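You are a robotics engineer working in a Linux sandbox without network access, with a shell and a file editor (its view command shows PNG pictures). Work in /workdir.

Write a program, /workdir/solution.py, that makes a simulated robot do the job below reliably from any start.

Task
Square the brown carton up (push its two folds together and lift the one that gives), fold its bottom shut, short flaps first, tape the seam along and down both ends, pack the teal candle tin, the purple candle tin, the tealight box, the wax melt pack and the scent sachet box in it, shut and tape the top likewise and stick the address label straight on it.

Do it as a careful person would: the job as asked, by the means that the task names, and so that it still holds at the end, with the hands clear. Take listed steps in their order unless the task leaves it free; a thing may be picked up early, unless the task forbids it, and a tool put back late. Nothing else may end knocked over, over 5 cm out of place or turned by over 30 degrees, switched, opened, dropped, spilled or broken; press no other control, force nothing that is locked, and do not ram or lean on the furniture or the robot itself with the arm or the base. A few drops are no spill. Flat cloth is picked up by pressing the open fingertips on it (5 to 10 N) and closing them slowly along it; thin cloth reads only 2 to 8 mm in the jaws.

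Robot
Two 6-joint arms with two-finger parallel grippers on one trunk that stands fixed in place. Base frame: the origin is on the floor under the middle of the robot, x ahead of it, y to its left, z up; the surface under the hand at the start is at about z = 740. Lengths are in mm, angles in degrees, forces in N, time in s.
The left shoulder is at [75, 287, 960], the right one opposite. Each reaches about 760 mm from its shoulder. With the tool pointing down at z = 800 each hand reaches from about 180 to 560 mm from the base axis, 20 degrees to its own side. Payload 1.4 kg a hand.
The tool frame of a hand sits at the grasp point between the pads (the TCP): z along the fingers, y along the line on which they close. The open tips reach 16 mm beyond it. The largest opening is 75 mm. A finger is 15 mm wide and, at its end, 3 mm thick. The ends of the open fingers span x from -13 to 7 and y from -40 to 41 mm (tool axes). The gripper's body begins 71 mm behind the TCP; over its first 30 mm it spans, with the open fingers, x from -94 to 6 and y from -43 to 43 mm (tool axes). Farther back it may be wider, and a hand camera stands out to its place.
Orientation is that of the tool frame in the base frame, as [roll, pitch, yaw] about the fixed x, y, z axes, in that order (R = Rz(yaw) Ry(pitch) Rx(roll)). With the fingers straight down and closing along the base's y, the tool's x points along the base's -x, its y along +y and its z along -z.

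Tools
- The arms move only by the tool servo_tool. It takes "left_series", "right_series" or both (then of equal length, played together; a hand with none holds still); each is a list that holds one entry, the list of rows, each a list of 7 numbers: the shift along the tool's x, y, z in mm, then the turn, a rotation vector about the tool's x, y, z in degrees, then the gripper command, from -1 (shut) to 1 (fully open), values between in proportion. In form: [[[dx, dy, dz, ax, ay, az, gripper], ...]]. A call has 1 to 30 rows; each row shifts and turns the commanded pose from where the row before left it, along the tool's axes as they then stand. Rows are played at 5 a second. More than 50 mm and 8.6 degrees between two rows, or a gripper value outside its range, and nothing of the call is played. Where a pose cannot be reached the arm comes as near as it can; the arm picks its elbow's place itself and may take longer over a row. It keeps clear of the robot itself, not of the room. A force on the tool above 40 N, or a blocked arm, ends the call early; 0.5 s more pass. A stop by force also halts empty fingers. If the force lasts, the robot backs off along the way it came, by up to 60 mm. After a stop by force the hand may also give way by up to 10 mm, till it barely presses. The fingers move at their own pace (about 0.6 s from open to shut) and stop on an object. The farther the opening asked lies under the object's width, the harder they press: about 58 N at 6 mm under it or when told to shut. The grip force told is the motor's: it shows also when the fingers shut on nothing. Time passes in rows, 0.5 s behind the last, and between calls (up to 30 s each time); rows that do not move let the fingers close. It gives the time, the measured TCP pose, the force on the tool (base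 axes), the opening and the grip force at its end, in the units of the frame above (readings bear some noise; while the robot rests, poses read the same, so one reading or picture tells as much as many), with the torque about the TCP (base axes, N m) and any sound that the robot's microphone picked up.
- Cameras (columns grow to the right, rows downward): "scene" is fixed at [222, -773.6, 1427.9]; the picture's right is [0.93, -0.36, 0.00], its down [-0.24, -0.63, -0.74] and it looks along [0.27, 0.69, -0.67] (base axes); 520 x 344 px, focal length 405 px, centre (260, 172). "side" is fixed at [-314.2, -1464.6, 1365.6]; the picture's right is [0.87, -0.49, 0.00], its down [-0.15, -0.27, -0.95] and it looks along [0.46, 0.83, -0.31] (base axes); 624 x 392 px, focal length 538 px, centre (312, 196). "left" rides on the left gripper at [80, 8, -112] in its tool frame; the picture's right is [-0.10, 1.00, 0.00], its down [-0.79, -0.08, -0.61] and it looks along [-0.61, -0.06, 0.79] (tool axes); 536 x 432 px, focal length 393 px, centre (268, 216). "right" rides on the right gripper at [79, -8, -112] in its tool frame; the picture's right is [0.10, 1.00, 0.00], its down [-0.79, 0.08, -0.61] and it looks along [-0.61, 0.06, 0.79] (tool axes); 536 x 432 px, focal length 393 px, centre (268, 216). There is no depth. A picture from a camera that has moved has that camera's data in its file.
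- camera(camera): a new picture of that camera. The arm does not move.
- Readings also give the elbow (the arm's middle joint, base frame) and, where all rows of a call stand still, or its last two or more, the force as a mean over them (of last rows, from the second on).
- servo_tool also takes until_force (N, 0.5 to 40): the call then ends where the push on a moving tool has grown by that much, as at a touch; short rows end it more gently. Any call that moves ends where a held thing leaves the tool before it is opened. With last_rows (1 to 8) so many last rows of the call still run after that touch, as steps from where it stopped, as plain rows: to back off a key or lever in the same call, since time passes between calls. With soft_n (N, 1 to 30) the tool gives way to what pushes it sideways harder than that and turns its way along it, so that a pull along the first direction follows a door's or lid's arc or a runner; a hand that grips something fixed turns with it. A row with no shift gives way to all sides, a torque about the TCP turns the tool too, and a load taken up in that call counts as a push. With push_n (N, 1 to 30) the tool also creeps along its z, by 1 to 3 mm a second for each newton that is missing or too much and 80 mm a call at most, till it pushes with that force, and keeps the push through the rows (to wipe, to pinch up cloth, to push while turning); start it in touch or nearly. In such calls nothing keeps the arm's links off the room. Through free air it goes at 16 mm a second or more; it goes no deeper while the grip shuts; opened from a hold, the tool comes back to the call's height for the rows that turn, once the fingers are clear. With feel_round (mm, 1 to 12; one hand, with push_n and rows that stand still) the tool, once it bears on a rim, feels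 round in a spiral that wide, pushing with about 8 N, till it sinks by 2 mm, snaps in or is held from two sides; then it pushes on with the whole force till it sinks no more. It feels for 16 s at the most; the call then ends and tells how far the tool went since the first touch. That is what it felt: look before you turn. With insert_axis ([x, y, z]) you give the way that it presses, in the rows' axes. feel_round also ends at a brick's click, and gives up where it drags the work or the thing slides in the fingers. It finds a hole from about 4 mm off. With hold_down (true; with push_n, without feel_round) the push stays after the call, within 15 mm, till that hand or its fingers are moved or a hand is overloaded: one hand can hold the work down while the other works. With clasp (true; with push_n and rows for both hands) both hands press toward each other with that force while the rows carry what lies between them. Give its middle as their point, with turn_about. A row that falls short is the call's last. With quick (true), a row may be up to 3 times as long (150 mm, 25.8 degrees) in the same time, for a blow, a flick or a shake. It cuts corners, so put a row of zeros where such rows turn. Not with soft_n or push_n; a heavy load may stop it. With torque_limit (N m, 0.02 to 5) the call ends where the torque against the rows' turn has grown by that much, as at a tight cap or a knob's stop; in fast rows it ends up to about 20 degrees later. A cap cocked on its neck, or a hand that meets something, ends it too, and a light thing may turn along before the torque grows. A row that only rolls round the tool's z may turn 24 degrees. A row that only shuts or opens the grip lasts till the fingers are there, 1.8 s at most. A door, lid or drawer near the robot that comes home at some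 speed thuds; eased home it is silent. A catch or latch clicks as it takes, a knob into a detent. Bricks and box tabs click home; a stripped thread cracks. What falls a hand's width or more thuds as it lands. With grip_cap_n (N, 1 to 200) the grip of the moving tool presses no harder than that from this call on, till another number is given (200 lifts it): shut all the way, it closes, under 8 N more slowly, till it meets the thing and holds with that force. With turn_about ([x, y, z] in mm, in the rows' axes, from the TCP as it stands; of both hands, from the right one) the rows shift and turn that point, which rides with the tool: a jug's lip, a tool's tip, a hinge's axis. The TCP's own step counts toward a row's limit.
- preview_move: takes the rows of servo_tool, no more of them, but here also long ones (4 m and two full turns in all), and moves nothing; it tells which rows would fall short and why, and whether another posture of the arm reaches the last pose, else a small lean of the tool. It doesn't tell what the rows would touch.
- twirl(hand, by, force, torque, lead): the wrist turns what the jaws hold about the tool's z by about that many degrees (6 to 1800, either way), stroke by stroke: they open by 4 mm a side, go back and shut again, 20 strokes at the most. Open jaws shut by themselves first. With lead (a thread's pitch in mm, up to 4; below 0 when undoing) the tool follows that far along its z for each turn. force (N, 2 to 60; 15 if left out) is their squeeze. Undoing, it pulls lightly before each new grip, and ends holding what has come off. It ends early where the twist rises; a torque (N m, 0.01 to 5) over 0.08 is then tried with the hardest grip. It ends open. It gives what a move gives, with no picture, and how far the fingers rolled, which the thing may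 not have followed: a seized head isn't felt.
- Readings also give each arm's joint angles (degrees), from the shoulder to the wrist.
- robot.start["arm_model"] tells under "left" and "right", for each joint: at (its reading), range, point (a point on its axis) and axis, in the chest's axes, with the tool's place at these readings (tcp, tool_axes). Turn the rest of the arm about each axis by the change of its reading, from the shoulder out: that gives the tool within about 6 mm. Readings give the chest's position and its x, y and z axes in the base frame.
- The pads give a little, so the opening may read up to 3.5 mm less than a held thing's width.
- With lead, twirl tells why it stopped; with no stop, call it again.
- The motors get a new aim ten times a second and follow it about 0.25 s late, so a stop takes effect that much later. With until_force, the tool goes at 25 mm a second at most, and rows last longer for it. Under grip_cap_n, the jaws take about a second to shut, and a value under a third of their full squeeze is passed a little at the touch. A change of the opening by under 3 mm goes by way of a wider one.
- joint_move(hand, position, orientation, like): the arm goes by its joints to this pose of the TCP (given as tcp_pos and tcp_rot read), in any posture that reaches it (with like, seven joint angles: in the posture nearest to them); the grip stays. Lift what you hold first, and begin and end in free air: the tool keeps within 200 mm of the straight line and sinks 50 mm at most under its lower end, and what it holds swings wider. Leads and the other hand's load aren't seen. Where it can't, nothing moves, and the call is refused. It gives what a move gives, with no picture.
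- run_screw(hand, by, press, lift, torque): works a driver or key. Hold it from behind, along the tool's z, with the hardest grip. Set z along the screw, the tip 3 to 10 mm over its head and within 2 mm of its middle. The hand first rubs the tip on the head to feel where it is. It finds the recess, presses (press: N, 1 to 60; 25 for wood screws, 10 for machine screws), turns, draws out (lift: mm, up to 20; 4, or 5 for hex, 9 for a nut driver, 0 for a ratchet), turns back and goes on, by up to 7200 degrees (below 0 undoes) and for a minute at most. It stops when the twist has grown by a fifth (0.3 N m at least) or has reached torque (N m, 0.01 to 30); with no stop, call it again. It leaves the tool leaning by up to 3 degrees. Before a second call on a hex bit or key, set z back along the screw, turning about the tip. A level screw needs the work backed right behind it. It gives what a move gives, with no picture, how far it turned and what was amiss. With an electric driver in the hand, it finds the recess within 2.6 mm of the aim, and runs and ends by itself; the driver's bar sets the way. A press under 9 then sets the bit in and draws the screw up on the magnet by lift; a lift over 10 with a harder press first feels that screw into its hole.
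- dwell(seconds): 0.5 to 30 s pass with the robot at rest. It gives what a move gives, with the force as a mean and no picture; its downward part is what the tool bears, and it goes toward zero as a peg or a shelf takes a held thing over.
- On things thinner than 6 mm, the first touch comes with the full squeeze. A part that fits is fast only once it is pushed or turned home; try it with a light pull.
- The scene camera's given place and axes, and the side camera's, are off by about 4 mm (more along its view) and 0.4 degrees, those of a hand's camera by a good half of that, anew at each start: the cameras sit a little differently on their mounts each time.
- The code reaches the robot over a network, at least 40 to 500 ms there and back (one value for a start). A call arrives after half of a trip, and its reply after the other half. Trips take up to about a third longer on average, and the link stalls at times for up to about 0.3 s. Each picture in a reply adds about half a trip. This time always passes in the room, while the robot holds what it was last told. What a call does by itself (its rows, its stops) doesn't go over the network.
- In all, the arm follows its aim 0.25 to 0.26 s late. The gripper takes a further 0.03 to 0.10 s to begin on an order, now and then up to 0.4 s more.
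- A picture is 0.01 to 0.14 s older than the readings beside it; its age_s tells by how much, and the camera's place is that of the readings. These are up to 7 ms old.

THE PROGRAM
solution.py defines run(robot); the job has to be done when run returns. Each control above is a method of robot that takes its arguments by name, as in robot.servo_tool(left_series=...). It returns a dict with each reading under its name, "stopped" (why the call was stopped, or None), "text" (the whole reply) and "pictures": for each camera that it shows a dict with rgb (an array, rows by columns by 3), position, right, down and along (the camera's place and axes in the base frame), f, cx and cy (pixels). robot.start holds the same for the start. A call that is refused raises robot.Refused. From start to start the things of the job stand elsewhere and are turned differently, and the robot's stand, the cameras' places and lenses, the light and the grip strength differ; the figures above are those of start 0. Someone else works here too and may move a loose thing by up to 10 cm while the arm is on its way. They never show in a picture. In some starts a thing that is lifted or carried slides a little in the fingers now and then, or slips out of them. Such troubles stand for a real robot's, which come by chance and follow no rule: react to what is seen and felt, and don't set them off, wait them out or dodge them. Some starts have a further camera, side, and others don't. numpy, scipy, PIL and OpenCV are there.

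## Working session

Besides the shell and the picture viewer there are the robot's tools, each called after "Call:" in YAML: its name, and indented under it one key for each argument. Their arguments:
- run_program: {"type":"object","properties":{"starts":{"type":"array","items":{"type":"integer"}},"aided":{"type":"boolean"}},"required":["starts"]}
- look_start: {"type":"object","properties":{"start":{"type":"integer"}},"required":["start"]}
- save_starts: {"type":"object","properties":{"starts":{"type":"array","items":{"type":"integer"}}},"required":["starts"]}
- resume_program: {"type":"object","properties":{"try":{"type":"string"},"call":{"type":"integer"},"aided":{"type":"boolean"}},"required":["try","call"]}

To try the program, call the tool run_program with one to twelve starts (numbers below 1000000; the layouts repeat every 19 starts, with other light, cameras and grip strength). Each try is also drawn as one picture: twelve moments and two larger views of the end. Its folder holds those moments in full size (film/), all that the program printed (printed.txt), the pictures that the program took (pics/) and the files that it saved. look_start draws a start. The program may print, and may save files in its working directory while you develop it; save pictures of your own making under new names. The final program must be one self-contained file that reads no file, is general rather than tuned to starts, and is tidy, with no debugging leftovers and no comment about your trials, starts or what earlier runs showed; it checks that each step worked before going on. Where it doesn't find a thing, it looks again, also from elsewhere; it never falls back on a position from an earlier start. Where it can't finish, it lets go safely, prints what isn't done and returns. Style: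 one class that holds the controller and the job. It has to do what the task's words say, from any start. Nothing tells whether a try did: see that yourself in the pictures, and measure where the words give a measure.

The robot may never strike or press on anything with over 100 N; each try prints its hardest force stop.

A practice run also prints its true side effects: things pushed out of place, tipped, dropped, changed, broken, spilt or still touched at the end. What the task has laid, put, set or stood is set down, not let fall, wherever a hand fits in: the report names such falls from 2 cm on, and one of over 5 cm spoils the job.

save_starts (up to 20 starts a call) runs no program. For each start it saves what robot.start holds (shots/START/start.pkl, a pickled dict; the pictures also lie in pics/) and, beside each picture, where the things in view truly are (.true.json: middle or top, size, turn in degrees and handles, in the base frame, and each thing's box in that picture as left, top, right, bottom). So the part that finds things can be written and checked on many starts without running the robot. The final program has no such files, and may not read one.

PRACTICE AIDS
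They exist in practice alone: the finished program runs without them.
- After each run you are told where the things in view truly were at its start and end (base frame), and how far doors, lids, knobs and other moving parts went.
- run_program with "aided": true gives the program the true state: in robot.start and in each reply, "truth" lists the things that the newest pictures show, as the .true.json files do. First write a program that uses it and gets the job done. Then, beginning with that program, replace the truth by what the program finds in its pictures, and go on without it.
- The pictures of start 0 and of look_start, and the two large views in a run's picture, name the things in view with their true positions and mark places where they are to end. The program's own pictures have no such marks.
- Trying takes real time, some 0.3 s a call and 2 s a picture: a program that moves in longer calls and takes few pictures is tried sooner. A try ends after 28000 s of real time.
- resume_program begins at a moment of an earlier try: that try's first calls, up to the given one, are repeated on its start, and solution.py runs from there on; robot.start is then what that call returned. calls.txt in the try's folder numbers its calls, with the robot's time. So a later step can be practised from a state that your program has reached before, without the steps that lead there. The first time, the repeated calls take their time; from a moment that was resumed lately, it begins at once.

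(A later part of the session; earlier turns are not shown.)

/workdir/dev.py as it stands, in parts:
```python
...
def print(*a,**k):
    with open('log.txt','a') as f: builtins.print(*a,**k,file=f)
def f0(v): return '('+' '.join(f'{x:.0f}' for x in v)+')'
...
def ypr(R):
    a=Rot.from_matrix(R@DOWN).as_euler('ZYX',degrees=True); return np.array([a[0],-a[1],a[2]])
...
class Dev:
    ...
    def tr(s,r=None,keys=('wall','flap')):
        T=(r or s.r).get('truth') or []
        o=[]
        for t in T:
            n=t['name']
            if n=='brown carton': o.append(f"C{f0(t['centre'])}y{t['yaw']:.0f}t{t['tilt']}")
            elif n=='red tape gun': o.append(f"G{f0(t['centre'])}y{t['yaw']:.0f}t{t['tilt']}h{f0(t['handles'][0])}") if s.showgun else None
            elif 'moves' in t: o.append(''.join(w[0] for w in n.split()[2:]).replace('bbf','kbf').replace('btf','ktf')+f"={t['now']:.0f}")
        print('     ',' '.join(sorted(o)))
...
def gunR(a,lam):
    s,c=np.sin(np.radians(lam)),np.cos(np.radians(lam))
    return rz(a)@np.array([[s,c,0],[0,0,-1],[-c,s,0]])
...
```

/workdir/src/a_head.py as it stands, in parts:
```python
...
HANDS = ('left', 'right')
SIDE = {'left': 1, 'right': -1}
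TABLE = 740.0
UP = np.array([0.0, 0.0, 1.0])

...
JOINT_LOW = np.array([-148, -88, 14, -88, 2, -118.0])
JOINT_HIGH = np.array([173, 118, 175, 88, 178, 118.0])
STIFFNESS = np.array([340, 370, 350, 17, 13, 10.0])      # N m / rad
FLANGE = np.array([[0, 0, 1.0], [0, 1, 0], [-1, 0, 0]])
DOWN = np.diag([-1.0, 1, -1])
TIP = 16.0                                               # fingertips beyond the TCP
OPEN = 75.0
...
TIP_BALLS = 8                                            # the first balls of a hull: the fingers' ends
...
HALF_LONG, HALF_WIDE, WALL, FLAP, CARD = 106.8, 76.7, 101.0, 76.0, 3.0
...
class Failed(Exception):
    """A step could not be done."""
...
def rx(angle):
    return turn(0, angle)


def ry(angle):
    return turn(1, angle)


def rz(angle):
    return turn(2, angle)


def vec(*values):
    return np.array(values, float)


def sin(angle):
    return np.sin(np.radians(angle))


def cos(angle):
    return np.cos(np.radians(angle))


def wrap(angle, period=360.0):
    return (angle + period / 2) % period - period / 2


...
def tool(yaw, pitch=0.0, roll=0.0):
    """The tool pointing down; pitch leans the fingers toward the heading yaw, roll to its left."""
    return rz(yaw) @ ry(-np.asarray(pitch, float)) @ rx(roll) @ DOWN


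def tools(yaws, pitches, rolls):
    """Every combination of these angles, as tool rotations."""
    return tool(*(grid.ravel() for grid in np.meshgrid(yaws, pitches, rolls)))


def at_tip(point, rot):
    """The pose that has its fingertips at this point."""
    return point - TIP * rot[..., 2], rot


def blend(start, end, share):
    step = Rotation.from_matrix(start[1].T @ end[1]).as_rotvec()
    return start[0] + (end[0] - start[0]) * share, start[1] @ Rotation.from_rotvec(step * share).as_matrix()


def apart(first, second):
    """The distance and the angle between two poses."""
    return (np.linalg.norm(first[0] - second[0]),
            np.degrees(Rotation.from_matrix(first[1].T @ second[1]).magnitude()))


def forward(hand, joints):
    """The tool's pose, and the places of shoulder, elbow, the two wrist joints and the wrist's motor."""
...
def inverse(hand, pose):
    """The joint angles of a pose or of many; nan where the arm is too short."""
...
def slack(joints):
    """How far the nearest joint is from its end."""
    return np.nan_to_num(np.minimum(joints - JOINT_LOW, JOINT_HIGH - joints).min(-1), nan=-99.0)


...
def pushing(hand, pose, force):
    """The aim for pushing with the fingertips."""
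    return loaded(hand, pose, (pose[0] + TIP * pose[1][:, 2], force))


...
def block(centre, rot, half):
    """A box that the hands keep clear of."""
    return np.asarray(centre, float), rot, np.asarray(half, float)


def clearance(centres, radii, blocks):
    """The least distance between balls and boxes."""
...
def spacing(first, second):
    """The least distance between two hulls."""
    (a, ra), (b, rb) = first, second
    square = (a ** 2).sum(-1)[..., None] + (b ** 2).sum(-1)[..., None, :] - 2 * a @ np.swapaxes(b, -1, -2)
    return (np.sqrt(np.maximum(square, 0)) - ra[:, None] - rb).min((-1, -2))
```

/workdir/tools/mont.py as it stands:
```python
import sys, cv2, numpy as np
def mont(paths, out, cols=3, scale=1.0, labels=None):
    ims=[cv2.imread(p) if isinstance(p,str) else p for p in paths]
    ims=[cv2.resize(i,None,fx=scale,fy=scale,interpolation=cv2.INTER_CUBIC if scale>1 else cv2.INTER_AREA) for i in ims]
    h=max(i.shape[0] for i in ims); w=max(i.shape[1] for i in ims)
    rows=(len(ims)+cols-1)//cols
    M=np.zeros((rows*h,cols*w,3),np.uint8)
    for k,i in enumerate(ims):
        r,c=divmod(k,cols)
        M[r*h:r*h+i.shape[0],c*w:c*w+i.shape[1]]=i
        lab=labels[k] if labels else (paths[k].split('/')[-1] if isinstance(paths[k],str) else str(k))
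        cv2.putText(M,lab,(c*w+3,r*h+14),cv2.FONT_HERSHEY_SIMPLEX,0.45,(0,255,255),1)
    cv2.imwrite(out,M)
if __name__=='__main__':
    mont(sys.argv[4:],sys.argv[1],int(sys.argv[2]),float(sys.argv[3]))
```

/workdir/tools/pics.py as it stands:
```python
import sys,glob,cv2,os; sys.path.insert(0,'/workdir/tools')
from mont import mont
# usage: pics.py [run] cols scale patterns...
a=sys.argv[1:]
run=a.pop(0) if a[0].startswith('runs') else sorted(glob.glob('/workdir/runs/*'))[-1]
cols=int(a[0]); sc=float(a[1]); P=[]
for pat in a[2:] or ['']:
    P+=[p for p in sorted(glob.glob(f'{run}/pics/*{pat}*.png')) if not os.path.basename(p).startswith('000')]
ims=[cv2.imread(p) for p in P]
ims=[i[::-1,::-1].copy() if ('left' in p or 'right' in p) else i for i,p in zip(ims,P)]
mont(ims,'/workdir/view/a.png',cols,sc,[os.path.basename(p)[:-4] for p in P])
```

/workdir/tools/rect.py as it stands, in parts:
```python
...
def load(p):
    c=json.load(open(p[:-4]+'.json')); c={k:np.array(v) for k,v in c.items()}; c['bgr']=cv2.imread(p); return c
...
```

View /workdir/view/b.png

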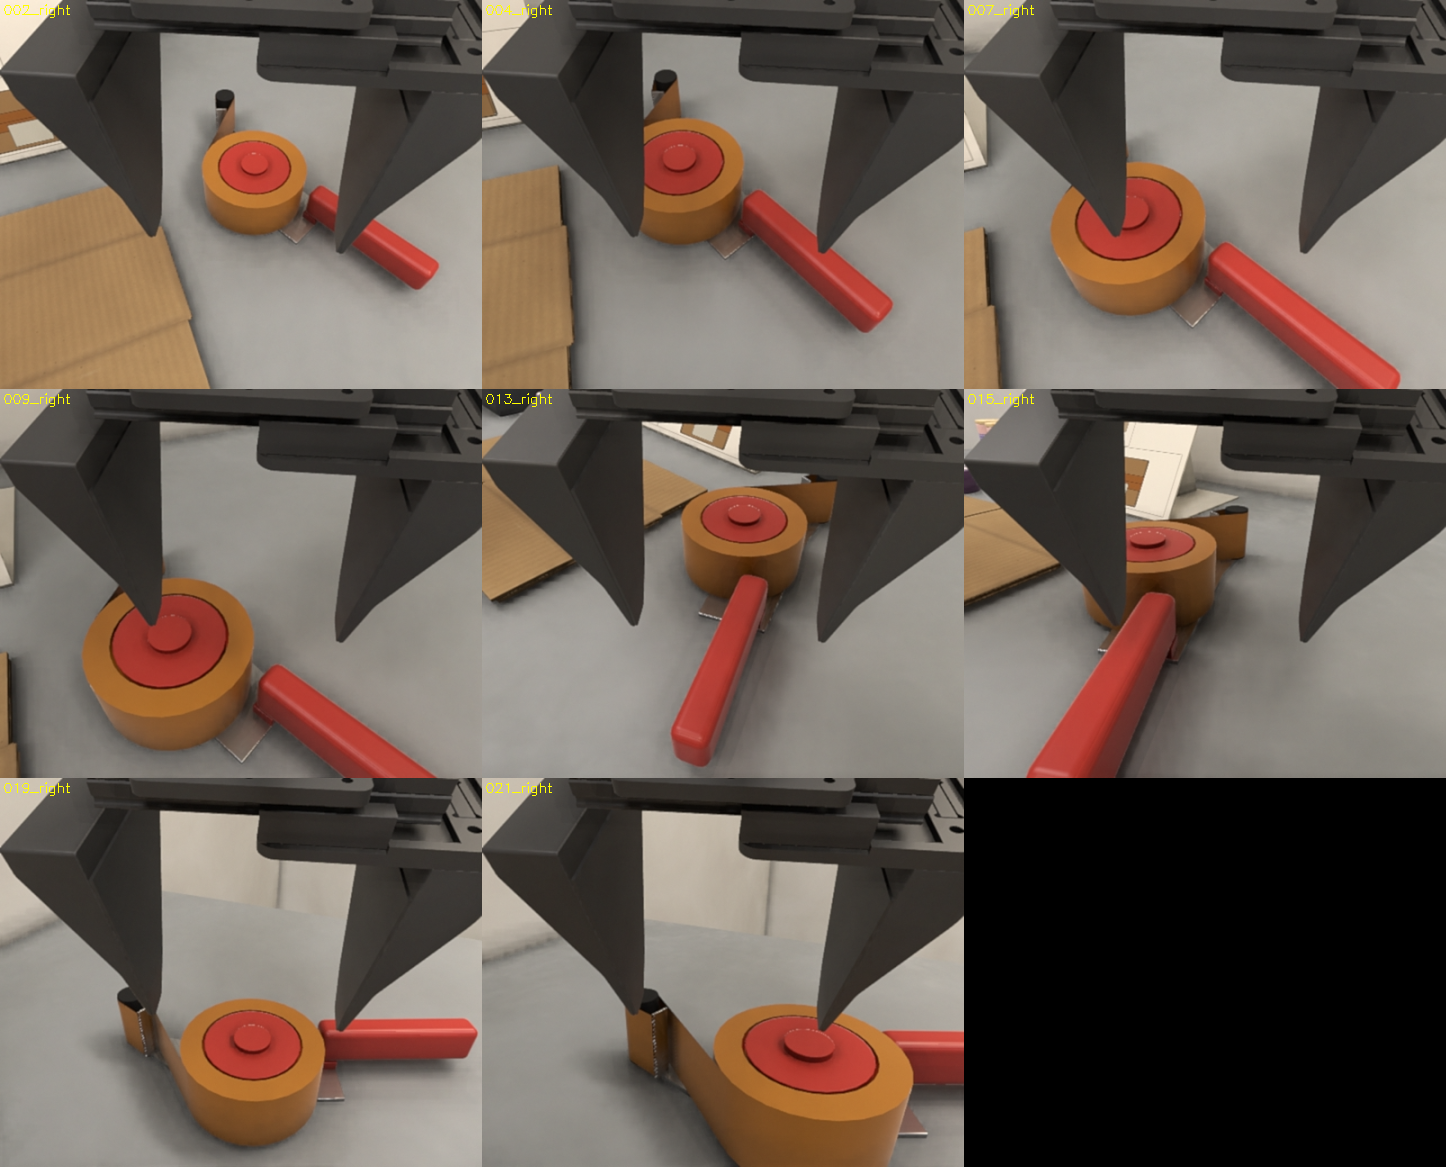

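View /workdir/view/a.png

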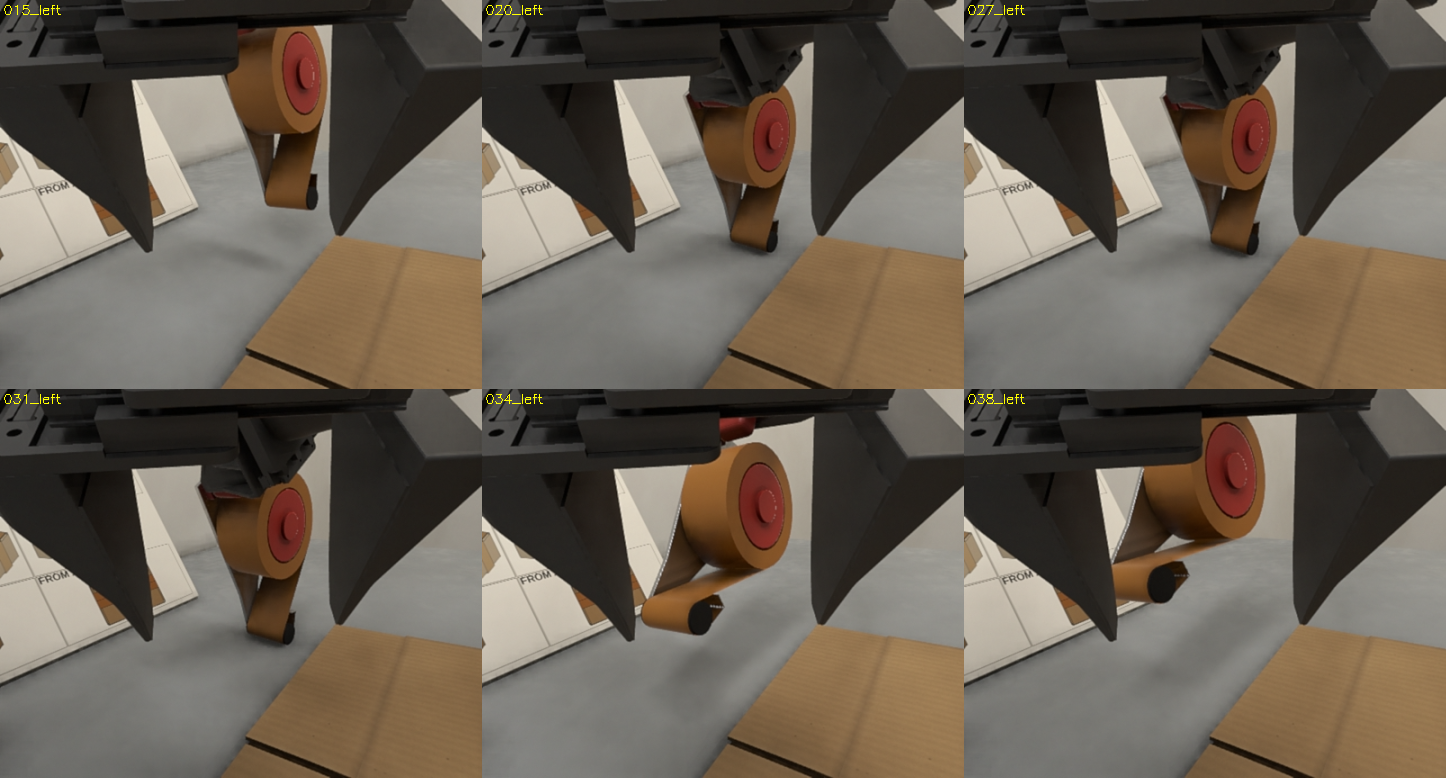

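```bash
cd /workdir; cat > src/b_motion.py <<'E'


def gun_rotation(trail, lean):
    """The gun nose down, its nose leaning by this much toward the heading that it leaves the tape at."""
    return rz(trail) @ rx(90) @ rz(np.asarray(lean, float) - 90)


class Packer:
    """The controller and the job."""

    def __init__(self, robot):
        self.robot = robot
        self.state = robot.start
        self.aim = {hand: self.pose(hand) for hand in HANDS}
        self.grip = {hand: OPEN if self.width(hand) > OPEN - 5 else 0.0 for hand in HANDS}
        self.held = dict.fromkeys(HANDS)
        self.random = np.random.default_rng(1)
        self.blocks = {'table': [block((500, 0, TABLE - 50), np.eye(3), (700, 1200, 50))],
                       'robot': [block((-60, 0, 875), np.eye(3), (175, 420, 30))]}

    # Readings

    def pose(self, hand):
        rot = Rotation.from_euler('xyz', self.state[hand + '_tcp_rot'], degrees=True).as_matrix()
        return vec(*self.state[hand + '_tcp_pos']), rot

    def tip(self, hand):
        pos, rot = self.pose(hand)
        return pos + TIP * rot[:, 2]

    def width(self, hand):
        return self.state[hand + '_grip_width']

    def joints(self, hand):
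        return np.delete(vec(*self.state[hand + '_joint angles']), 2)

    def force(self, hand):
        return vec(*self.state.get(hand + '_mean force', self.state[hand + '_wrist_force']))

    # Motion

    def play(self, paths, step=40.0, rest=0, **options):
        """Moves the hands together through their lists of aims. Returns why they stopped short, or None."""
        dense = {hand: [self.aim[hand]] for hand in paths}
        for goals in zip(*paths.values()):
            gaps = np.array([apart(dense[hand][-1], goal) for hand, goal in zip(paths, goals)])
            count = max(1, int(np.ceil((gaps / (step, min(8.0, step / 3))).max())))
            for hand, goal in zip(paths, goals):
                start = dense[hand][-1]
                dense[hand] += [blend(start, goal, (k + 1) / count) for k in range(count)]
        rows = {}
        for hand, poses in dense.items():
            poses += poses[-1:] * rest
            rows[hand] = [[*(a[1].T @ (b[0] - a[0])).tolist(),
                           *Rotation.from_matrix(a[1].T @ b[1]).as_rotvec(degrees=True).tolist(),
                           float(2 * self.grip[hand] / OPEN - 1)] for a, b in zip(poses, poses[1:])]
        count = len(next(iter(rows.values())))
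        for first in range(0, count, 30):
            self.state = self.robot.servo_tool(
                **{hand + '_series': [rows[hand][first:first + 30]] for hand in rows}, **options)
            self.aim.update({hand: dense[hand][min(first + 30, count)] for hand in paths})
            short = [hand for hand in paths if any(key.startswith(hand + ' hand out') for key in self.state)]
            for hand in HANDS if self.state['stopped'] else short:
                self.aim[hand] = self.pose(hand)
            if self.state['stopped'] or short:
                return self.state['stopped'] or 'out of reach'
        return None

    def move(self, hand, *poses, **options):
        return self.play({hand: poses}, **options)

    def shift(self, hand, offset, **options):
        pos, rot = self.aim[hand]
        return self.move(hand, (pos + offset, rot), **options)

    def set_grip(self, hand, width, **options):
        self.grip[hand] = width
        self.move(hand, self.aim[hand], **options)

    def obstacles(self, *ignored):
        return [item for name, items in self.blocks.items() if name not in ignored for item in items]

    def hull(self, hand, joints=None, width=None):
        return hull(hand, self.joints(hand) if joints is None else joints,
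                    self.grip[hand] if width is None else width, self.held[hand])

    def room(self, hand, joints, width=None):
        """For each posture, how far the arm stays from things, from the other arm and from its joints' ends."""
        joints = np.nan_to_num(joints, nan=-999.0)
        balls = self.hull(hand, joints, width)
        return np.minimum.reduce([clearance(*balls, self.obstacles()), 4 * slack(joints),
                                  spacing(balls, self.hull(OTHER[hand])) - ARM_GAP])

    def route(self, hand, start, goal):
        """Joint postures that lead from start to goal clear of everything."""
        def line(first, second):
            count = int(np.abs((second - first) * LEVER).sum() / 15) + 2
            return first + (second - first) * np.linspace(0, 1, count)[:, None]

        def free(first, second):
            path = line(first, second)
            needed = np.minimum.reduce([np.full(len(path), wanted)] + [
                have - 2 + 0.15 * np.abs((path - end) * LEVER).sum(-1) for end, have in ends])
            return (self.room(hand, path) >= needed).all()

        ends = [(end, self.room(hand, end)) for end in (start, goal)]
        for wanted in (30.0, 15.0, 6.0):
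            if free(start, goal):
                return line(start, goal)
            trees = [[[start]], [[goal]]]
            for attempt in range(250):
                grown, other = trees[attempt % 2], trees[1 - attempt % 2]
                branch = grown[self.random.integers(len(grown))]
                pos, rot = forward(hand, branch[-1])[0]
                node = inverse(hand, (pos + self.random.normal((0, 0, 50), 50), rot))
                if slack(node) < 3 or attempt % 3 == 2:
                    node = branch[-1] + self.random.normal(0, (15, 12, 12, 25, 25, 30))
                if not free(branch[-1], node):
                    continue
                grown.append(branch + [node])
                for twig in sorted(other, key=lambda twig: np.abs((twig[-1] - node) * LEVER).sum())[:2]:
                    if free(node, twig[-1]):
                        nodes = (branch + [node] + twig[::-1])[::1 if attempt % 2 == 0 else -1]
                        path = []
                        while len(nodes) > 1:
                            far = next(k for k in range(len(nodes) - 1, 0, -1)
                                       if k == 1 or free(nodes[0], nodes[k]))
                            path.append(line(nodes[0], nodes[far]))
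                            nodes = nodes[far:]
                        return np.vstack(path)
        raise Failed(f'the {hand} hand finds no free way')

    def travel(self, hand, goal, step=40.0):
        """Takes a hand through free air to a pose."""
        target = inverse(hand, goal)
        if slack(target) < 0:
            raise Failed(f'the {hand} hand cannot reach where it has to go')
        for _ in range(3):
            start = inverse(hand, self.aim[hand])
            path = self.route(hand, start if slack(start) > 0 else self.joints(hand), target)
            poses = [self.aim[hand]]
            dense = list(zip(*forward(hand, path)[0]))
            for pose, following in zip(dense, dense[1:]):
                distance, angle = apart(poses[-1], following)
                if distance > step or angle > min(8.0, step / 3):
                    poses.append(pose)
            if not self.move(hand, *poses[1:], goal, step=step):
                return
        raise Failed(f'the {hand} hand was stopped on its way')

    def rate(self, hand, poses, touched=(), width=None):
        """Joint angles and marks of alternative paths, given as poses [alternative, moment].

        A mark of 1 means room enough everywhere; below 0 something is in the way. The fingers' ends may
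        meet the things named as touched.
        """
        joints = inverse(hand, (poses[0], np.broadcast_to(poses[1], poses[0].shape + (3,))))
        marks = np.minimum(slack(joints).min(-1) / 12, 1)
        able = marks > 0
        if able.any():
            centres, radii = self.hull(hand, joints[able], width)
            room = np.minimum(
                clearance(centres[..., :TIP_BALLS, :], radii[:TIP_BALLS], self.obstacles(*touched)),
                clearance(centres[..., TIP_BALLS:, :], radii[TIP_BALLS:], self.obstacles()))
            marks[able] = np.minimum(marks[able], room.min(-1) / 15)
        return joints, marks

    def choose(self, hand, poses, cost, touched=(), width=None):
        """The number of the best of a hand's alternative paths while the other hand stays, and its mark."""
        joints, marks = self.rate(hand, poses, touched, width)
        able = marks > -1
        if able.any():
            gap = spacing(self.hull(hand, joints[able], width), self.hull(OTHER[hand])).min(-1)
            marks[able] = np.minimum(marks[able], (gap - ARM_GAP) / 15)
        best = np.argmax(marks - cost)
        return best, marks[best]

    def choose_pair(self, poses, costs, touched=(), width=0.0):
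        """The numbers of the best two of the hands' alternative paths, and their mark."""
        rated = [self.rate(hand, poses[hand], touched, width) for hand in HANDS]
        picks = [np.argsort(costs[hand] - marks)[:25] for hand, (_, marks) in zip(HANDS, rated)]
        hulls = [self.hull(hand, np.nan_to_num(joints[pick]), width)
                 for hand, (joints, _), pick in zip(HANDS, rated, picks)]
        gap = np.array([spacing((centres, hulls[0][1]), hulls[1]).min(-1) for centres in hulls[0][0]])
        marks = np.minimum(np.minimum.outer(rated[0][1][picks[0]], rated[1][1][picks[1]]), (gap - ARM_GAP) / 15)
        total = marks - np.add.outer(costs['left'][picks[0]], costs['right'][picks[1]])
        i, j = np.unravel_index(np.argmax(total), total.shape)
        return {'left': picks[0][i], 'right': picks[1][j]}, marks[i, j]
E
python - <<'E'
import re
s=open('/workdir/src/a_head.py').read()
s=s.replace("SIDE = {'left': 1, 'right': -1}\n","SIDE = {'left': 1, 'right': -1}\nOTHER = {'left': 'right', 'right': 'left'}\n")
s=s.replace("FLANGE =","LEVER = np.array([7, 7, 6, 4, 3, 2.0])                   # about how far a degree moves the hand\nARM_GAP = 12.0                                           # the arms let each other come no nearer\nFLANGE =",1)
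s=s.replace("JOINT_HIGH = np.array([173, 118, 175,","JOINT_HIGH = np.array([173, 118, 160,")
open('/workdir/src/a_head.py','w').write(s)
E
cat > tools/build.sh <<'E'
#!/bin/bash
cd /workdir; cat src/[a-y]_*.py > packer.py
E
chmod +x tools/build.sh; tools/build.sh; python - <<'E'
import sys; sys.path.insert(0,'/workdir')
from packer import *; import dev
print(np.abs(gun_rotation(-50,20)-dev.gunR(-50,20)).max())
E
cat runs/020_start9/solution.py; tail -12 runs/020_start9/log.txt; cat runs/018_start9/solution.py; cat runs/012_start9/solution.py;  cat runs/011_start9/solution.py
```

```text
1.6653345369377348e-16
import sys; sys.path.insert(0,'/workdir')
from dev import *
def run(robot):
    d=Dev(robot); d.g={'left':-1,'right':-1}; st=d.st; d.st=lambda h,t='':[print('  !!',v) for k,v in d.r.items() if (k=='stopped' and v)]
    M=rz(4); c=np.array([442,-119,0]); W=lambda *p:c+M@np.array(p,float)
    def P(s,a,off=5,r=60,up=0,lean=18):
        R=M@E(0,10,-lean*s)
        return tip(W(-25,s*(107-r*np.sin(np.radians(a))+off*np.cos(np.radians(a))),up+913+r*np.cos(np.radians(a))+off*np.sin(np.radians(a))),R),R
    d.both(P(1,0,40,up=40),P(-1,0,40,up=40)); d.both(P(1,0,20),P(-1,0,20))
    for a in range(0,136,15):
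        d.both(P(1,a),P(-1,a),n=3); print(d.n,a,f0(d.r['left_wrist_force']),f0(d.r['right_wrist_force'])); d.tr()
        if a in (45,90,135): d.cam('side')
    d.both(P(1,135,up=70),P(-1,135,up=70),step=20); d.tr()
    d.both(P(1,90,up=130),P(-1,90,up=130),step=20); d.tr()
    d.both(P(1,0,120,up=50),P(-1,0,120,up=50))
    d.cam('side'); d.cam('scene'); d.tr(d.c); d.r=robot.dwell(seconds=20); d.tr()
13 120 (1 -2 3) (0 -1 3)
      C(371 -120 866)y-84t90 bw=92 fbf=0 kbf=-0 lbf=119 ltf=-0 lw=88 rbf=113 rw=88
14 135 (2 -2 3) (0 2 4)
      C(371 -120 866)y-84t90 bw=92 fbf=0 lbf=132 ltf=-0 lw=88 rbf=124 rtf=-0 rw=88
      C(371 -120 866)y-84t90 bw=92 fbf=0 kbf=-0 lbf=69 ltf=-0 lw=88 rbf=64 rw=88
  !! margin left -99
  !! margin right -0.08162821730783776
  !! left  row 4 (row 4: joint 4 at its end (1 is at the shoulder); short by 16.0 mm and 0.0 degrees)
      C(371 -120 866)y-84t90 bw=92 fbf=0 kbf=-0 lbf=68 ltf=-0 lw=88 rbf=64 rw=88
  !! margin right -6.759906842287805
      C(371 -120 866)y-84t90 fbf=0 kbf=-0 lbf=68 ltf=-0 lw=88 rbf=64 rtf=-0 rw=88
      C(371 -120 866)y-84t90 fbf=0 kbf=-0 lbf=68 ltf=-0 lw=88 rbf=64 rtf=-0 rw=88
import sys; sys.path.insert(0,'/workdir')
from dev import *
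def run(robot):
    d=Dev(robot); d.g={'left':-1,'right':-1}; st=d.st; d.st=lambda *a:None
    M=rz(5); c=np.array([336,-130,0]); W=lambda *p:c+M@np.array(p,float)
    def cl(x,z,half,F,pit,n=None,up=0):
        o=[]
        for h,s in (('left',1),('right',-1)):
            R=M@E(0,pit,-38*s); o.append(loaded(h,tip(W(x,s*half,z),R),R,M@[0,-s*F,up]))
        d.both(*o,n=n); print(d.n,round(x),round(z),f0(pose(d.r,'left')[0]),f0(pose(d.r,'right')[0]),f0(d.r['left_wrist_force']),f0(d.r['right_wrist_force']),d.r['stopped'] or '',rel(d.r['truth'])); d.tr()
    cl(-35,900,150,0,0); cl(-35,780,130,0,0); cl(-35,775,108,0,0); cl(-35,775,108,5,0,n=3); d.cam('side')
    for ro in (15,30,45,60,75,90):
        a=np.radians(ro); v=ry(ro)@[-161,0,35]
        cl(126-ro*1.3+v[0],741+v[2],108,5,0,n=4,up=0.5)
        if ro in(30,60,90): d.cam('side')
    cl(126-117+v[0],738+v[2],108,0,0,n=3); cl(126-117+v[0],738+v[2],140,0,0); cl(0,1000,200,0,20); d.cam('side'); d.cam('scene'); d.tr(d.c)
    print([(t['name'],t.get('pivot'),t.get('centre')) for t in d.c['truth'] if 'carton' in t['name']])
import sys; sys.path.insert(0,'/workdir')
from dev import *
def run(robot):
    d=Dev(robot); st=d.st; d.st=lambda *a:None
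    yaw=5; M=rz(yaw); o=np.array([286,-152,0])+M@[44.5,105,0]
    W=lambda *p:o+M@np.array(p,float)
    d.g={'left':-1,'right':-1}; d.tr()
    def C(th): a=np.radians(th); return np.array([0,-210-150*np.cos(a),742+150*np.sin(a)])
    def both(pl,rl,th,rr,dd,F,n=4):
        RL=M@E(0,0,rl); RR=M@E(0,0,rr)
        d.both((tip(W(*pl),RL),RL),loaded('right',tip(W(*C(th))+RR[:,2]*dd,RR),RR,M@np.array(F,float)),n=n)
        print(d.n,th,f0(d.r['right_wrist_force']),f0(pose(d.r,'right')[0]),d.r['stopped']); d.tr()
    both((0,8,745),-45,100,-15,8,(0,3,-1))
    both((0,8,745),-55,105,-30,15,(0,2,-2))
    both((0,8,745),-58,112,-35,15,(0,2,-3))
    d.cam('side')
    both((0,60,760),-58,112,-35,15,(0,1,-4))
    both((0,200,850),-30,115,-35,15,(0,1,-4),n=6)
    for th in (125,135,145,155): both((0,200,850),-30,th,-35,10,(0,0,-3))
    d.cam('side')
    for th in (140,120,100,80): both((0,200,850),-30,th,-35,10,(0,0,0))
    d.mv('right',W(0,-300,950),M@E(0,0,-20)); d.tr()
    d.cam('side'); d.cam('scene'); d.tr(d.c)
    d.r=robot.dwell(seconds=20); d.tr()
import sys; sys.path.insert(0,'/workdir')
from dev import *
def run(robot):
    d=Dev(robot); st=d.st; d.st=lambda *a:None
    c=d.thing('carton inside'); yaw=c['yaw']+90; M=rz(yaw); o=np.array([*c['top'][:2],0])+M@[44.5,105,0]
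    W=lambda *p:o+M@np.array(p,float)
    RL=M@E(0,0,-15); RR=M@E(0,0,0)
    d.g={'left':-1,'right':-1}
    d.both((tip(W(0,15,850),RL),RL),(tip(W(0,-375,850),RR),RR))
    d.both((tip(W(0,10,743),RL),RL),(tip(W(0,-372,743),RR),RR),step=20)
    def sq(F,tilt,L=360,n=3,RL=RL,dy=0,z=741):
        u=np.array([0,-np.cos(np.radians(tilt)),np.sin(np.radians(tilt))])
        d.both(loaded('left',tip(W(0,dy,z),RL),RL,M@u*F-[0,0,3]),loaded('right',tip(W(0,dy,742)+M@u*L,RR),RR,-M@u*F),n=n)
        w=d.thing('wall')['now'] if not d.thing('back wall') else 180-d.thing('back wall')['now']
        print(d.n,F,round(tilt),'L',f0(d.r['left_wrist_force']),'R',f0(d.r['right_wrist_force']),f0(ypr(pose(d.r,'right')[1])),'wall',round(w,1),d.r['stopped'] or '')
        return w
    sq(5,0); sq(12,0); sq(12,6)
    for F in [20,23,26,29,32,35,38]:
        if sq(F,6)>5 or d.r['stopped']: break
    for th in [20,30,45,60,70,80,90,100]:
        a=np.radians(th); v=np.array([210+150*np.cos(a),150*np.sin(a)-4])
        sq(4,np.degrees(np.arctan2(v[1],v[0])),np.hypot(*v),n=4,RL=M@E(0,0,-15-max(0,th-45)*0.45),dy=5,z=743); d.tr()
    d.cam('side')
    d.both((tip(W(0,30,770),M@E(0,0,-40)),M@E(0,0,-40)),(tip(W(0,-260,910),RR),RR),step=20); d.tr()
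    d.both((tip(W(0,130,900),RL),RL),(tip(W(0,-300,950),RR),RR)); d.tr()
    d.cam('side'); d.cam('scene'); d.tr(d.c)
    d.r=robot.dwell(seconds=20); d.tr()
```

```bash
cd /workdir; python - <<'E'
s=open('src/b_motion.py').read()
i=s.index("    def rate(")
s=s[:i]+'''    def rate(self, hand, poses, solid, touched, width):
        """Joint angles and marks of alternative paths, given as poses [alternative, moment].

        A mark of 1 means room enough everywhere; below 0 something is in the way. The fingers' ends may
        meet the touched blocks.
        """
        joints = inverse(hand, (poses[0], np.broadcast_to(poses[1], poses[0].shape + (3,))))
        marks = np.minimum(slack(joints).min(-1) / 12, 1) - 9
        able = marks > -9
        if able.any():
            centres, radii = self.hull(hand, joints[able], width)
            room = np.minimum(clearance(centres, radii, solid) / 15,
                              clearance(centres[..., TIP_BALLS:, :], radii[TIP_BALLS:], touched) / 10)
            marks[able] = np.minimum(marks[able] + 9, room.min(-1))
        return joints, marks

    def choose(self, hand, poses, cost, solid, touched=(), width=None):
        """The number of the best of a hand's alternative paths while the other hand stays, and its mark."""
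        joints, marks = self.rate(hand, poses, solid, touched, width)
        able = marks > -2
        if able.any():
            gap = spacing(self.hull(hand, joints[able], width), self.hull(OTHER[hand])).min(-1)
            marks[able] = np.minimum(marks[able], (gap - ARM_GAP) / 15)
        best = np.argmax(marks - cost)
        return best, marks[best]

    def choose_pair(self, poses, costs, solid, touched=(), width=0.0):
        """The numbers of the best two of the hands' alternative paths, and their mark."""
        rated = [self.rate(hand, poses[hand], solid, touched, width) for hand in HANDS]
        picks = [np.argsort(costs[hand] - marks)[:40] for hand, (_, marks) in zip(HANDS, rated)]
        hulls = [self.hull(hand, np.nan_to_num(joints[pick]), width)
                 for hand, (joints, _), pick in zip(HANDS, rated, picks)]
        gap = np.array([spacing((centres, hulls[0][1]), hulls[1]).min(-1) for centres in hulls[0][0]])
        marks = np.minimum(np.minimum.outer(rated[0][1][picks[0]], rated[1][1][picks[1]]), (gap - ARM_GAP) / 15)
        total = marks - np.add.outer(costs['left'][picks[0]], costs['right'][picks[1]])
        i, j = np.unravel_index(np.argmax(total), total.shape)
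        return {'left': picks[0][i], 'right': picks[1][j]}, marks[i, j]

    def plan_tips(self, tips, turns, solid, touched):
        """Poses that lead both hands' shut fingertips through their points, turning as given, and their mark."""
        rots = tools(np.arange(-90, 91, 15), np.arange(-10, 51, 10), np.arange(-50, 51, 10))
        rots = rz(turns - np.mean(turns)) @ rots[:, None]
        cost = 0.5 * (1 + rots[:, 0, 2, 2])
        poses = {hand: at_tip(tips[hand], rots) for hand in HANDS}
        picks, mark = self.choose_pair(poses, dict.fromkeys(HANDS, cost), solid, touched)
        return {hand: list(zip(poses[hand][0][pick], rots[pick])) for hand, pick in picks.items()}, mark

    def gather(self, poses, width=0.0):
        """Takes both hands through free air to their poses."""
        for hand in HANDS:
            self.grip[hand] = width
        order = sorted(HANDS, key=lambda hand: -self.room(hand, inverse(hand, poses[hand])))
        for hand in order:
            self.travel(hand, poses[hand])
'''
open('src/b_motion.py','w').write(s)
s=open('src/a_head.py').read()
s=s.replace('''    """A box that the hands keep clear of."""
    return np.asarray(centre, float), rot,''','''    """A box that the hands keep clear of; centre and rot may differ from moment to moment."""
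    return np.asarray(centre, float)[..., None, :], rot,''')
s+='''

def standing_blocks(centre, yaw, top, short=0.0, long=0.0):
    """A standing carton whose upper flaps are folded in by these angles."""
    rot = rz(yaw)
    blocks = [block(centre + UP * (top - TABLE) / 2, rot, (HALF_LONG + 2, HALF_WIDE + 2, (top - TABLE) / 2))]
    for side, out, half, angle, drop in ((0, HALF_LONG, HALF_WIDE, short, 4), (90, HALF_WIDE, HALF_LONG, long, 0)):
        for outward in (rot @ rz(side), rot @ rz(side + 180)):
            flap = outward @ ry(-np.asarray(angle))
            hinge = centre + out * outward[..., 0] + UP * (top - TABLE - drop)
            blocks.append(block(hinge + flap[..., 2] * FLAP / 2, flap, (2, half, FLAP / 2)))
    return blocks
'''
open('src/a_head.py','w').write(s)
E
cat > src/d_carton.py <<'E'

    # The standing carton

    def note_carton(self, centre, yaw):
        self.centre, self.yaw = vec(centre[0], centre[1], TABLE), yaw
        self.blocks['carton'] = standing_blocks(self.centre, yaw, self.top, *self.flaps)

    def on_carton(self, along, across, height):
        """A point given along the seam, across it and above the carton's upper creases."""
        return self.centre + np.stack(np.broadcast_arrays(along, across, self.top - TABLE + height), -1) @ rz(self.yaw).T

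    def slide(self, centre, yaw):
        """Takes the standing carton by its end walls and slides it to another place."""
        shares = vec(0, 0, 0, 0.25, 0.5, 0.75, 1, 1, 1)
        out = HALF_LONG + vec(35, 30, 2, 2, 2, 2, 2, 30, 35)
        rise = vec(60, 0, 0, 0, 0, 0, 0, 0, 60) + self.top - TABLE - 65
        centres = self.centre + np.outer(shares, centre - self.centre)
        yaws = self.yaw + shares * (yaw - self.yaw)
        along = rz(yaws)[..., 0]
        tips = {hand: centres - SIDE[hand] * out[:, None] * along + np.outer(rise, UP) for hand in HANDS}
        paths, mark = self.plan_tips(tips, yaws, self.obstacles('carton'),
                                     standing_blocks(centres, yaws, self.top, *self.flaps))
        self.log('slide', mark, paths)
        self.gather({hand: paths[hand][0] for hand in HANDS})
        aims = {hand: [pushing(hand, pose, SIDE[hand] * 5.0 * along[k] * (2 <= k <= 6))
                       for k, pose in enumerate(paths[hand])] for hand in HANDS}
        self.play({hand: [aims[hand][1], paths[hand][2]] + aims[hand][2:7] + [paths[hand][6]] + aims[hand][7:]
                   for hand in HANDS}, step=15)
        self.note_carton(centre, yaw)

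    def fold(self, short):
        """Folds two opposite flaps in, one with each hand, so that the carton stays where it is."""
        last = 130 if short else 90
        radius = 58 if short else 52
        angles = np.concatenate([[0, 0], np.linspace(0, last, 7), [last * 0.75, last * 0.5]])
        gaps = vec(35, 22, 4, 4, 4, 4, 4, 4, 4, 10, 35)
        inward = radius * sin(angles) - gaps * cos(angles)
        height = radius * cos(angles) + gaps * sin(angles) + 45 * (np.arange(len(angles)) == 0) - 4 * short
        if short:
            tips = {hand: self.on_carton(-SIDE[hand] * (HALF_LONG - inward), 0, height) for hand in HANDS}
        else:
            tips = {hand: self.on_carton(0, SIDE[hand] * (HALF_WIDE - inward), height) for hand in HANDS}
        blocks = standing_blocks(self.centre, self.yaw, self.top, *((angles, 0) if short else (self.flaps[0], angles)))
        paths, mark = self.plan_tips(tips, 0 * angles, self.obstacles('carton'), blocks)
        self.log('fold', mark, paths)
        self.gather({hand: paths[hand][0] for hand in HANDS})
        for k in range(1, len(angles)):
            self.play({hand: paths[hand][k:k+1] for hand in HANDS}, step=8)
            self.log('at', angles[k])
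        self.flaps = (last * 0.52, 0) if short else (self.flaps[0], last * 0.52)
        self.note_carton(self.centre, self.yaw)
E
cat > aid.py <<'E'
"development wrapper: truth and logging"
import sys,os,builtins,pickle,traceback,time
sys.path.insert(0,'/workdir')
from packer import *
import packer,dev
from dev import f0,f1,ypr
np.set_printoptions(precision=1,suppress=True,linewidth=170)
print=dev.print
class Aid(Packer):
    n=0; verbose=False
    def __init__(s,robot):
        s.T={}; s.calls=0
        class R:
            start=robot.start; Refused=robot.Refused
            def __getattr__(_,k):
                def f(**kw):
                    r=getattr(robot,k)(**kw); s.calls+=1; s.keep(r)
                    if r.get('stopped'): print('  STOP',s.calls,r['stopped'])
                    for kk,v in r.items():
                        if 'out of reach' in kk: print('  !!',s.calls,kk[:5],v)
                        if 'sound' in kk or 'heard' in kk: print('  sound',s.calls,v)
                    return r
                return f
        super().__init__(R()); s.keep(robot.start)
    def keep(s,r):
        if r.get('truth'):
            s.last=r['truth']
            for t in r['truth']: s.T[t['name']]=t
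    def cam(s,c): return s.robot.camera(camera=c)
    def tr(s):
        o=[]
        for t in getattr(s,'last',[]):
            n=t['name']
            if n=='brown carton': o.append(f"C{f0(t['centre'])}y{t['yaw']:.0f}t{t['tilt']}")
            elif n=='red tape gun': o.append(f"G{f0(t['centre'])}t{t['tilt']}")
            elif 'moves' in t and 'carton' in n: o.append(''.join(w[0] for w in n.replace('back','k').split()[2:])+f"={t['now']:.0f}")
            elif 'tape' in n: o.append(str({k:v for k,v in t.items() if k!='box'}))
        return ' '.join(sorted(o))
    def log(s,tag,*a):
        if len(a)==2 and isinstance(a[1],dict):
            print(s.calls,tag,f'mark {a[0]:.2f}',*[h[0]+f0(ypr(a[1][h][0][1])) for h in a[1]]); return
        print(s.calls,tag,*a,'L',f0(s.tip('left')),f0(s.force('left')),'R',f0(s.tip('right')),f0(s.force('right')),s.tr())
    def true_standing(s):
        "centre and yaw (long axis toward the right) of a standing carton"
        t=s.T['brown carton']; c=vec(*t['centre']); yaw=wrap(t['yaw']+60,180)-60
        n=rz(yaw)[:,1]; side=np.sign((s.centre-c)@n)
        return c+n*side*HALF_WIDE,yaw
def main(f):
    def run(robot):
        try: f(robot)
        except Exception: print(traceback.format_exc()); builtins.print('EXC')
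    return run
E
cat > solution.py <<'E'
import sys; sys.path.insert(0,'/workdir')
from aid import *
@main
def run(robot):
    p=Aid(robot); p.top=917; p.flaps=(66,0); p.note_carton(vec(447,-112,740),-84)
    p.blocks['poster']=[block((650,-350,900),np.eye(3),(60,200,160))]
    p.blocks['goods']=[block((387,107,758),rz(85),(41,21,18)),block((482,55,758),rz(0),(27,27,19))]
    p.slide(vec(310,-110,740),-50); p.cam('side'); p.log('slid')
    p.note_carton(*p.true_standing()); print(p.centre,p.yaw)
    p.fold(False); p.cam('side'); p.log('done')
E
tools/build.sh
cat > tools/fake.py <<'E'
"a kinematic stand-in for the robot, to check plans without the simulator"
import sys,pickle; sys.path.insert(0,'/workdir')
from packer import *
class Fake:
    class Refused(Exception): pass
    def __init__(s,start=9,poses=None):
        s.start=pickle.load(open(f'/workdir/shots/{start}/start.pkl','rb')); s.s=dict(s.start); s.rows=0
        s.p={h:(vec(*s.s[h+'_tcp_pos']),Rotation.from_euler('xyz',s.s[h+'_tcp_rot'],degrees=True).as_matrix()) for h in HANDS}
        if poses: s.p=poses; s.start=s.read()
    def read(s):
        for h in HANDS:
            s.s[h+'_tcp_pos']=s.p[h][0]; s.s[h+'_tcp_rot']=Rotation.from_matrix(s.p[h][1]).as_euler('xyz',degrees=True); s.s[h+'_joint angles']=np.insert(inverse(h,s.p[h]),2,0)
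        return dict(s.s)
    def servo_tool(s,**kw):
        for h in HANDS:
            for r in kw.get(h+'_series',[[]])[0]:
                assert np.linalg.norm(r[:3])<=50 and np.linalg.norm(r[3:6])<=8.6
                p,R=s.p[h]; s.p[h]=(p+R@r[:3],R@Rotation.from_rotvec(r[3:6],degrees=True).as_matrix()); s.s[h+'_grip_width']=(r[6]+1)*37.5; s.rows+=1
                if slack(inverse(h,s.p[h]))<0: print('fake: out of range',h,inverse(h,s.p[h]).round())
        return s.read()
    def camera(s,camera): return {}
    def dwell(s,**k): return s.read()
E
cat > /tmp/t.py <<'E'
import sys,os,time; sys.path.insert(0,'/workdir/tools'); os.chdir('/tmp'); open('log.txt','w')
from fake import *
import solution
t=time.time(); solution.run(Fake(9,{'left':(vec(400,120,1000),tool(0,10)),'right':(vec(400,-330,1000),tool(0,10))})); print(time.time()-t); print(open('log.txt').read())
E
python /tmp/t.py
```

```text
EXC
0.5973327159881592
0 slide mark 1.00 l(13 -10 -30) r(-47 -0 40)
5 slid L (219 -1 912) (1 0 1) R (401 -219 912) (-0 -0 0) 
Traceback (most recent call last):
  File "/workdir/aid.py", line 50, in run
    try: f(robot)
         ~^^^^^^^
  File "/workdir/solution.py", line 9, in run
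    p.note_carton(*p.true_standing()); print(p.centre,p.yaw)
                   ~~~~~~~~~~~~~~~^^
  File "/workdir/aid.py", line 45, in true_standing
    t=s.T['brown carton']; c=vec(*t['centre']); yaw=wrap(t['yaw']+60,180)-60
      ~~~^^^^^^^^^^^^^^^^
KeyError: 'brown carton'
```

Call:
resume_program:
  try: "020_start9"
  call: 75
  aided: true

```text
start 9: the program ran to its end; ended at 122 s after 18 calls; force stops 1, the hardest at 41 N; side effects: pk carton back bottom is still touched; pk carton front bottom is still touched; picture: runs/023_start9/film.png
truly, at the start (base frame, mm): brown carton middle [330.0, -148.0, 742.0], turned -85.0 degrees; candle tin middle [482.0, 55.0, 759.0], turned 5.0 degrees; brown carton inside top [286.0, -152.0, 818.0], turned -85.0 degrees; candle tin middle [619.0, -39.0, 759.0], turned 9.0 degrees; tealight box middle [387.0, 107.0, 758.0], turned 85.0 degrees; wax melt pack middle [412.0, 224.0, 752.0], turned 83.0 degrees; scent sachet box middle [397.0, 337.0, 751.0], turned -169.0 degrees; address label middle [586.0, 162.0, 815.0], turned -98.0 degrees; brown carton left bottom flap middle [243.0, -126.0, 748.0], turned to 0.0 degrees (shut 90.0, open 0.0); brown carton left wall middle [327.0, -118.0, 748.0], turned to 2.0 degrees (shut 90.0, open 0.0); brown carton front bottom flap middle [242.0, -156.0, 742.0], turned to 0.0 degrees (shut 90.0, open 0.0); brown carton left top flap middle [412.0, -110.0, 748.0], turned to 0.0 degrees (shut 90.0, open 0.0); brown carton front top flap middle [419.0, -139.0, 742.0], turned to 0.0 degrees (shut 90.0, open 0.0); label feeder middle [619.0, 157.0, 777.0], turned -98.0 degrees; brown carton back bottom flap middle [256.0, -306.0, 751.0], turned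 to 0.0 degrees (shut 90.0, open 0.0); brown carton back wall middle [344.0, -297.0, 751.0], turned to 178.0 degrees (shut 90.0, open 0.0)
truly, at the end (base frame, mm): brown carton middle [256.0, -161.0, 916.0], turned -44.0 degrees; candle tin middle [482.0, 55.0, 759.0], turned 5.0 degrees; brown carton inside top [312.0, -102.0, 953.0], turned -44.0 degrees; candle tin middle [619.0, -39.0, 759.0], turned 9.0 degrees; tealight box middle [384.0, 167.0, 758.0], turned 86.0 degrees; wax melt pack middle [414.0, 252.0, 752.0], turned 82.0 degrees; scent sachet box middle [397.0, 337.0, 751.0], turned -169.0 degrees; address label middle [586.0, 162.0, 815.0], turned -98.0 degrees; brown carton back bottom flap middle [364.0, -46.0, 989.0], turned to 6.5 degrees (shut 90.0, open 0.0); brown carton front bottom flap middle [263.0, -153.0, 1004.0], turned to 2.1 degrees (shut 90.0, open 0.0); brown carton back wall middle [361.0, -50.0, 901.0], turned to 89.8 degrees (shut 90.0, open 0.0); brown carton left bottom flap middle [261.0, -51.0, 969.0], turned to 68.4 degrees (shut 90.0, open 0.0); brown carton right bottom flap middle [365.0, -151.0, 972.0], turned to 64.0 degrees (shut 90.0, open 0.0); brown carton left wall middle [231.0, -31.0, 909.0], turned to 90.2 degrees (shut 90.0, open 0.0); brown carton front top flap middle [250.0, -166.0, 828.0], turned to 1.4 degrees (shut 90.0, open 0.0); brown carton right wall middle [386.0, -179.0, 908.0], turned to 90.2 degrees (shut 90.0, open 0.0)
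truly, parts that move: brown carton left bottom flap turns from 90 (shut) to 0 (open) degrees: 0 at the start, 0 to 132.6 on the way, 68.4 at the end; brown carton left wall turns from 90 (shut) to 0 (open) degrees: 2 at the start, 2 to 90.2 on the way, 90.2 at the end; brown carton front bottom flap turns from 90 (shut) to 0 (open) degrees: 0 at the start, 0 to 6.7 on the way, 2.1 at the end; brown carton left top flap turns from 90 (shut) to 0 (open) degrees: 0 at the start, 0 to 0 on the way, -0 at the end; brown carton front top flap turns from 90 (shut) to 0 (open) degrees: 0 at the start, 0 to 2.2 on the way, 1.4 at the end; brown carton back bottom flap turns from 90 (shut) to 0 (open) degrees: 0 at the start, 0 to 6.7 on the way, 6.5 at the end; brown carton back wall turns from 90 (shut) to 0 (open) degrees: 178 at the start, 89.8 to 178 on the way, 89.8 at the end; brown carton right bottom flap turns from 90 (shut) to 0 (open) degrees: -0 at the start, -0 to 123.5 on the way, 64 at the end
```

```bash
cd /workdir; cat runs/023_start9/log.txt; python tools/pics.py 2 1.0 side
```

```text
0 slide mark 1.00 l(13 -10 -30) r(-47 -0 40)
5 slid L (216 -3 913) (0 -0 -2) R (400 -217 910) (1 0 -1) C(257 -147 866)y-49t90 fbf=0 kbf=-0 lbf=68 ltf=-0 lw=87 rbf=64 rtf=-0 rw=87
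[314.9 -96.7 740. ] -49.0
5 fold mark 1.00 l(-30 20 -20) r(-45 -0 20)
8 at 0.0 L (387 -32 969) (4 -2 2) R (237 -161 970) (1 -0 1) C(257 -147 866)y-49t90 fbf=0 kbf=-0 ktf=0 kw=93 lbf=68 lw=87 rbf=64 rw=87
9 at 0.0 L (373 -44 968) (3 -2 2) R (250 -149 969) (-1 -1 -2) C(257 -147 866)y-49t90 fbf=0 kbf=-0 ktf=0 kw=93 lbf=68 lw=87 rbf=64 rw=87
10 at 15.0 L (369 -48 967) (6 -0 2) R (256 -144 967) (-3 -3 -1) C(258 -147 866)y-50t90 fbf=4 kbf=3 ktf=1 kw=91 lbf=68 lw=89 rbf=64 rw=89
11 at 30.0 L (368 -52 962) (8 3 4) R (256 -141 960) (-4 -5 1) C(258 -148 866)y-50t90 fbf=6 kbf=5 ktf=1 kw=90 lbf=69 lw=90 rbf=64 rw=90
12 at 45.0 L (367 -55 960) (10 8 10) R (253 -141 951) (-10 -8 8) C(258 -149 866)y-50t90 fbf=6 ftf=2 kbf=6 ktf=0 kw=90 lbf=68 lw=90 rbf=64 rw=90
13 at 60.0 L (370 -56 955) (12 14 20) R (253 -141 942) (-13 -12 15) C(258 -149 866)y-50t90 fbf=6 ftf=2 kbf=6 ktf=1 kw=90 lbf=68 lw=90 rbf=64 rw=90
14 at 75.0 L (371 -57 947) (11 19 26) R (250 -144 929) (-15 -13 20) C(257 -149 866)y-50t90 fbf=7 ftf=2 kbf=6 kw=90 lbf=68 lw=90 rbf=64 rw=90
  STOP 15 stopped in row 2 (left hand): the force on the tool passed its limit at 41 N (the readings are from after the stop); the commanded pose is now the measured one
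15 at 90.0 L (383 -56 945) (2 1 4) R (239 -156 917) (-1 -2 -2) C(257 -154 866)y-49t90 fbf=4 ftf=2 kbf=6 ktf=0 kw=90 lbf=68 lw=90 rbf=64 rw=90
16 at 67.5 L (366 -52 940) (9 17 5) R (249 -151 930) (-13 -15 -6) C(253 -161 879)y-44t95 fbf=6 ftf=1 kbf=7 kw=90 lbf=68 lw=90 rbf=64 rw=90
17 at 45.0 L (366 -50 973) (0 6 0) R (253 -152 968) (-3 -4 -3) C(256 -161 916)y-44t96 fbf=2 ftf=1 kbf=6 kw=90 lbf=68 lw=90 rbf=64 rw=90
18 done L (366 -50 973) (0 6 0) R (253 -152 968) (-3 -4 -3) C(256 -161 916)y-44t96 fbf=2 ftf=1 kbf=6 kw=90 lbf=68 lw=90 rbf=64 rw=90
```

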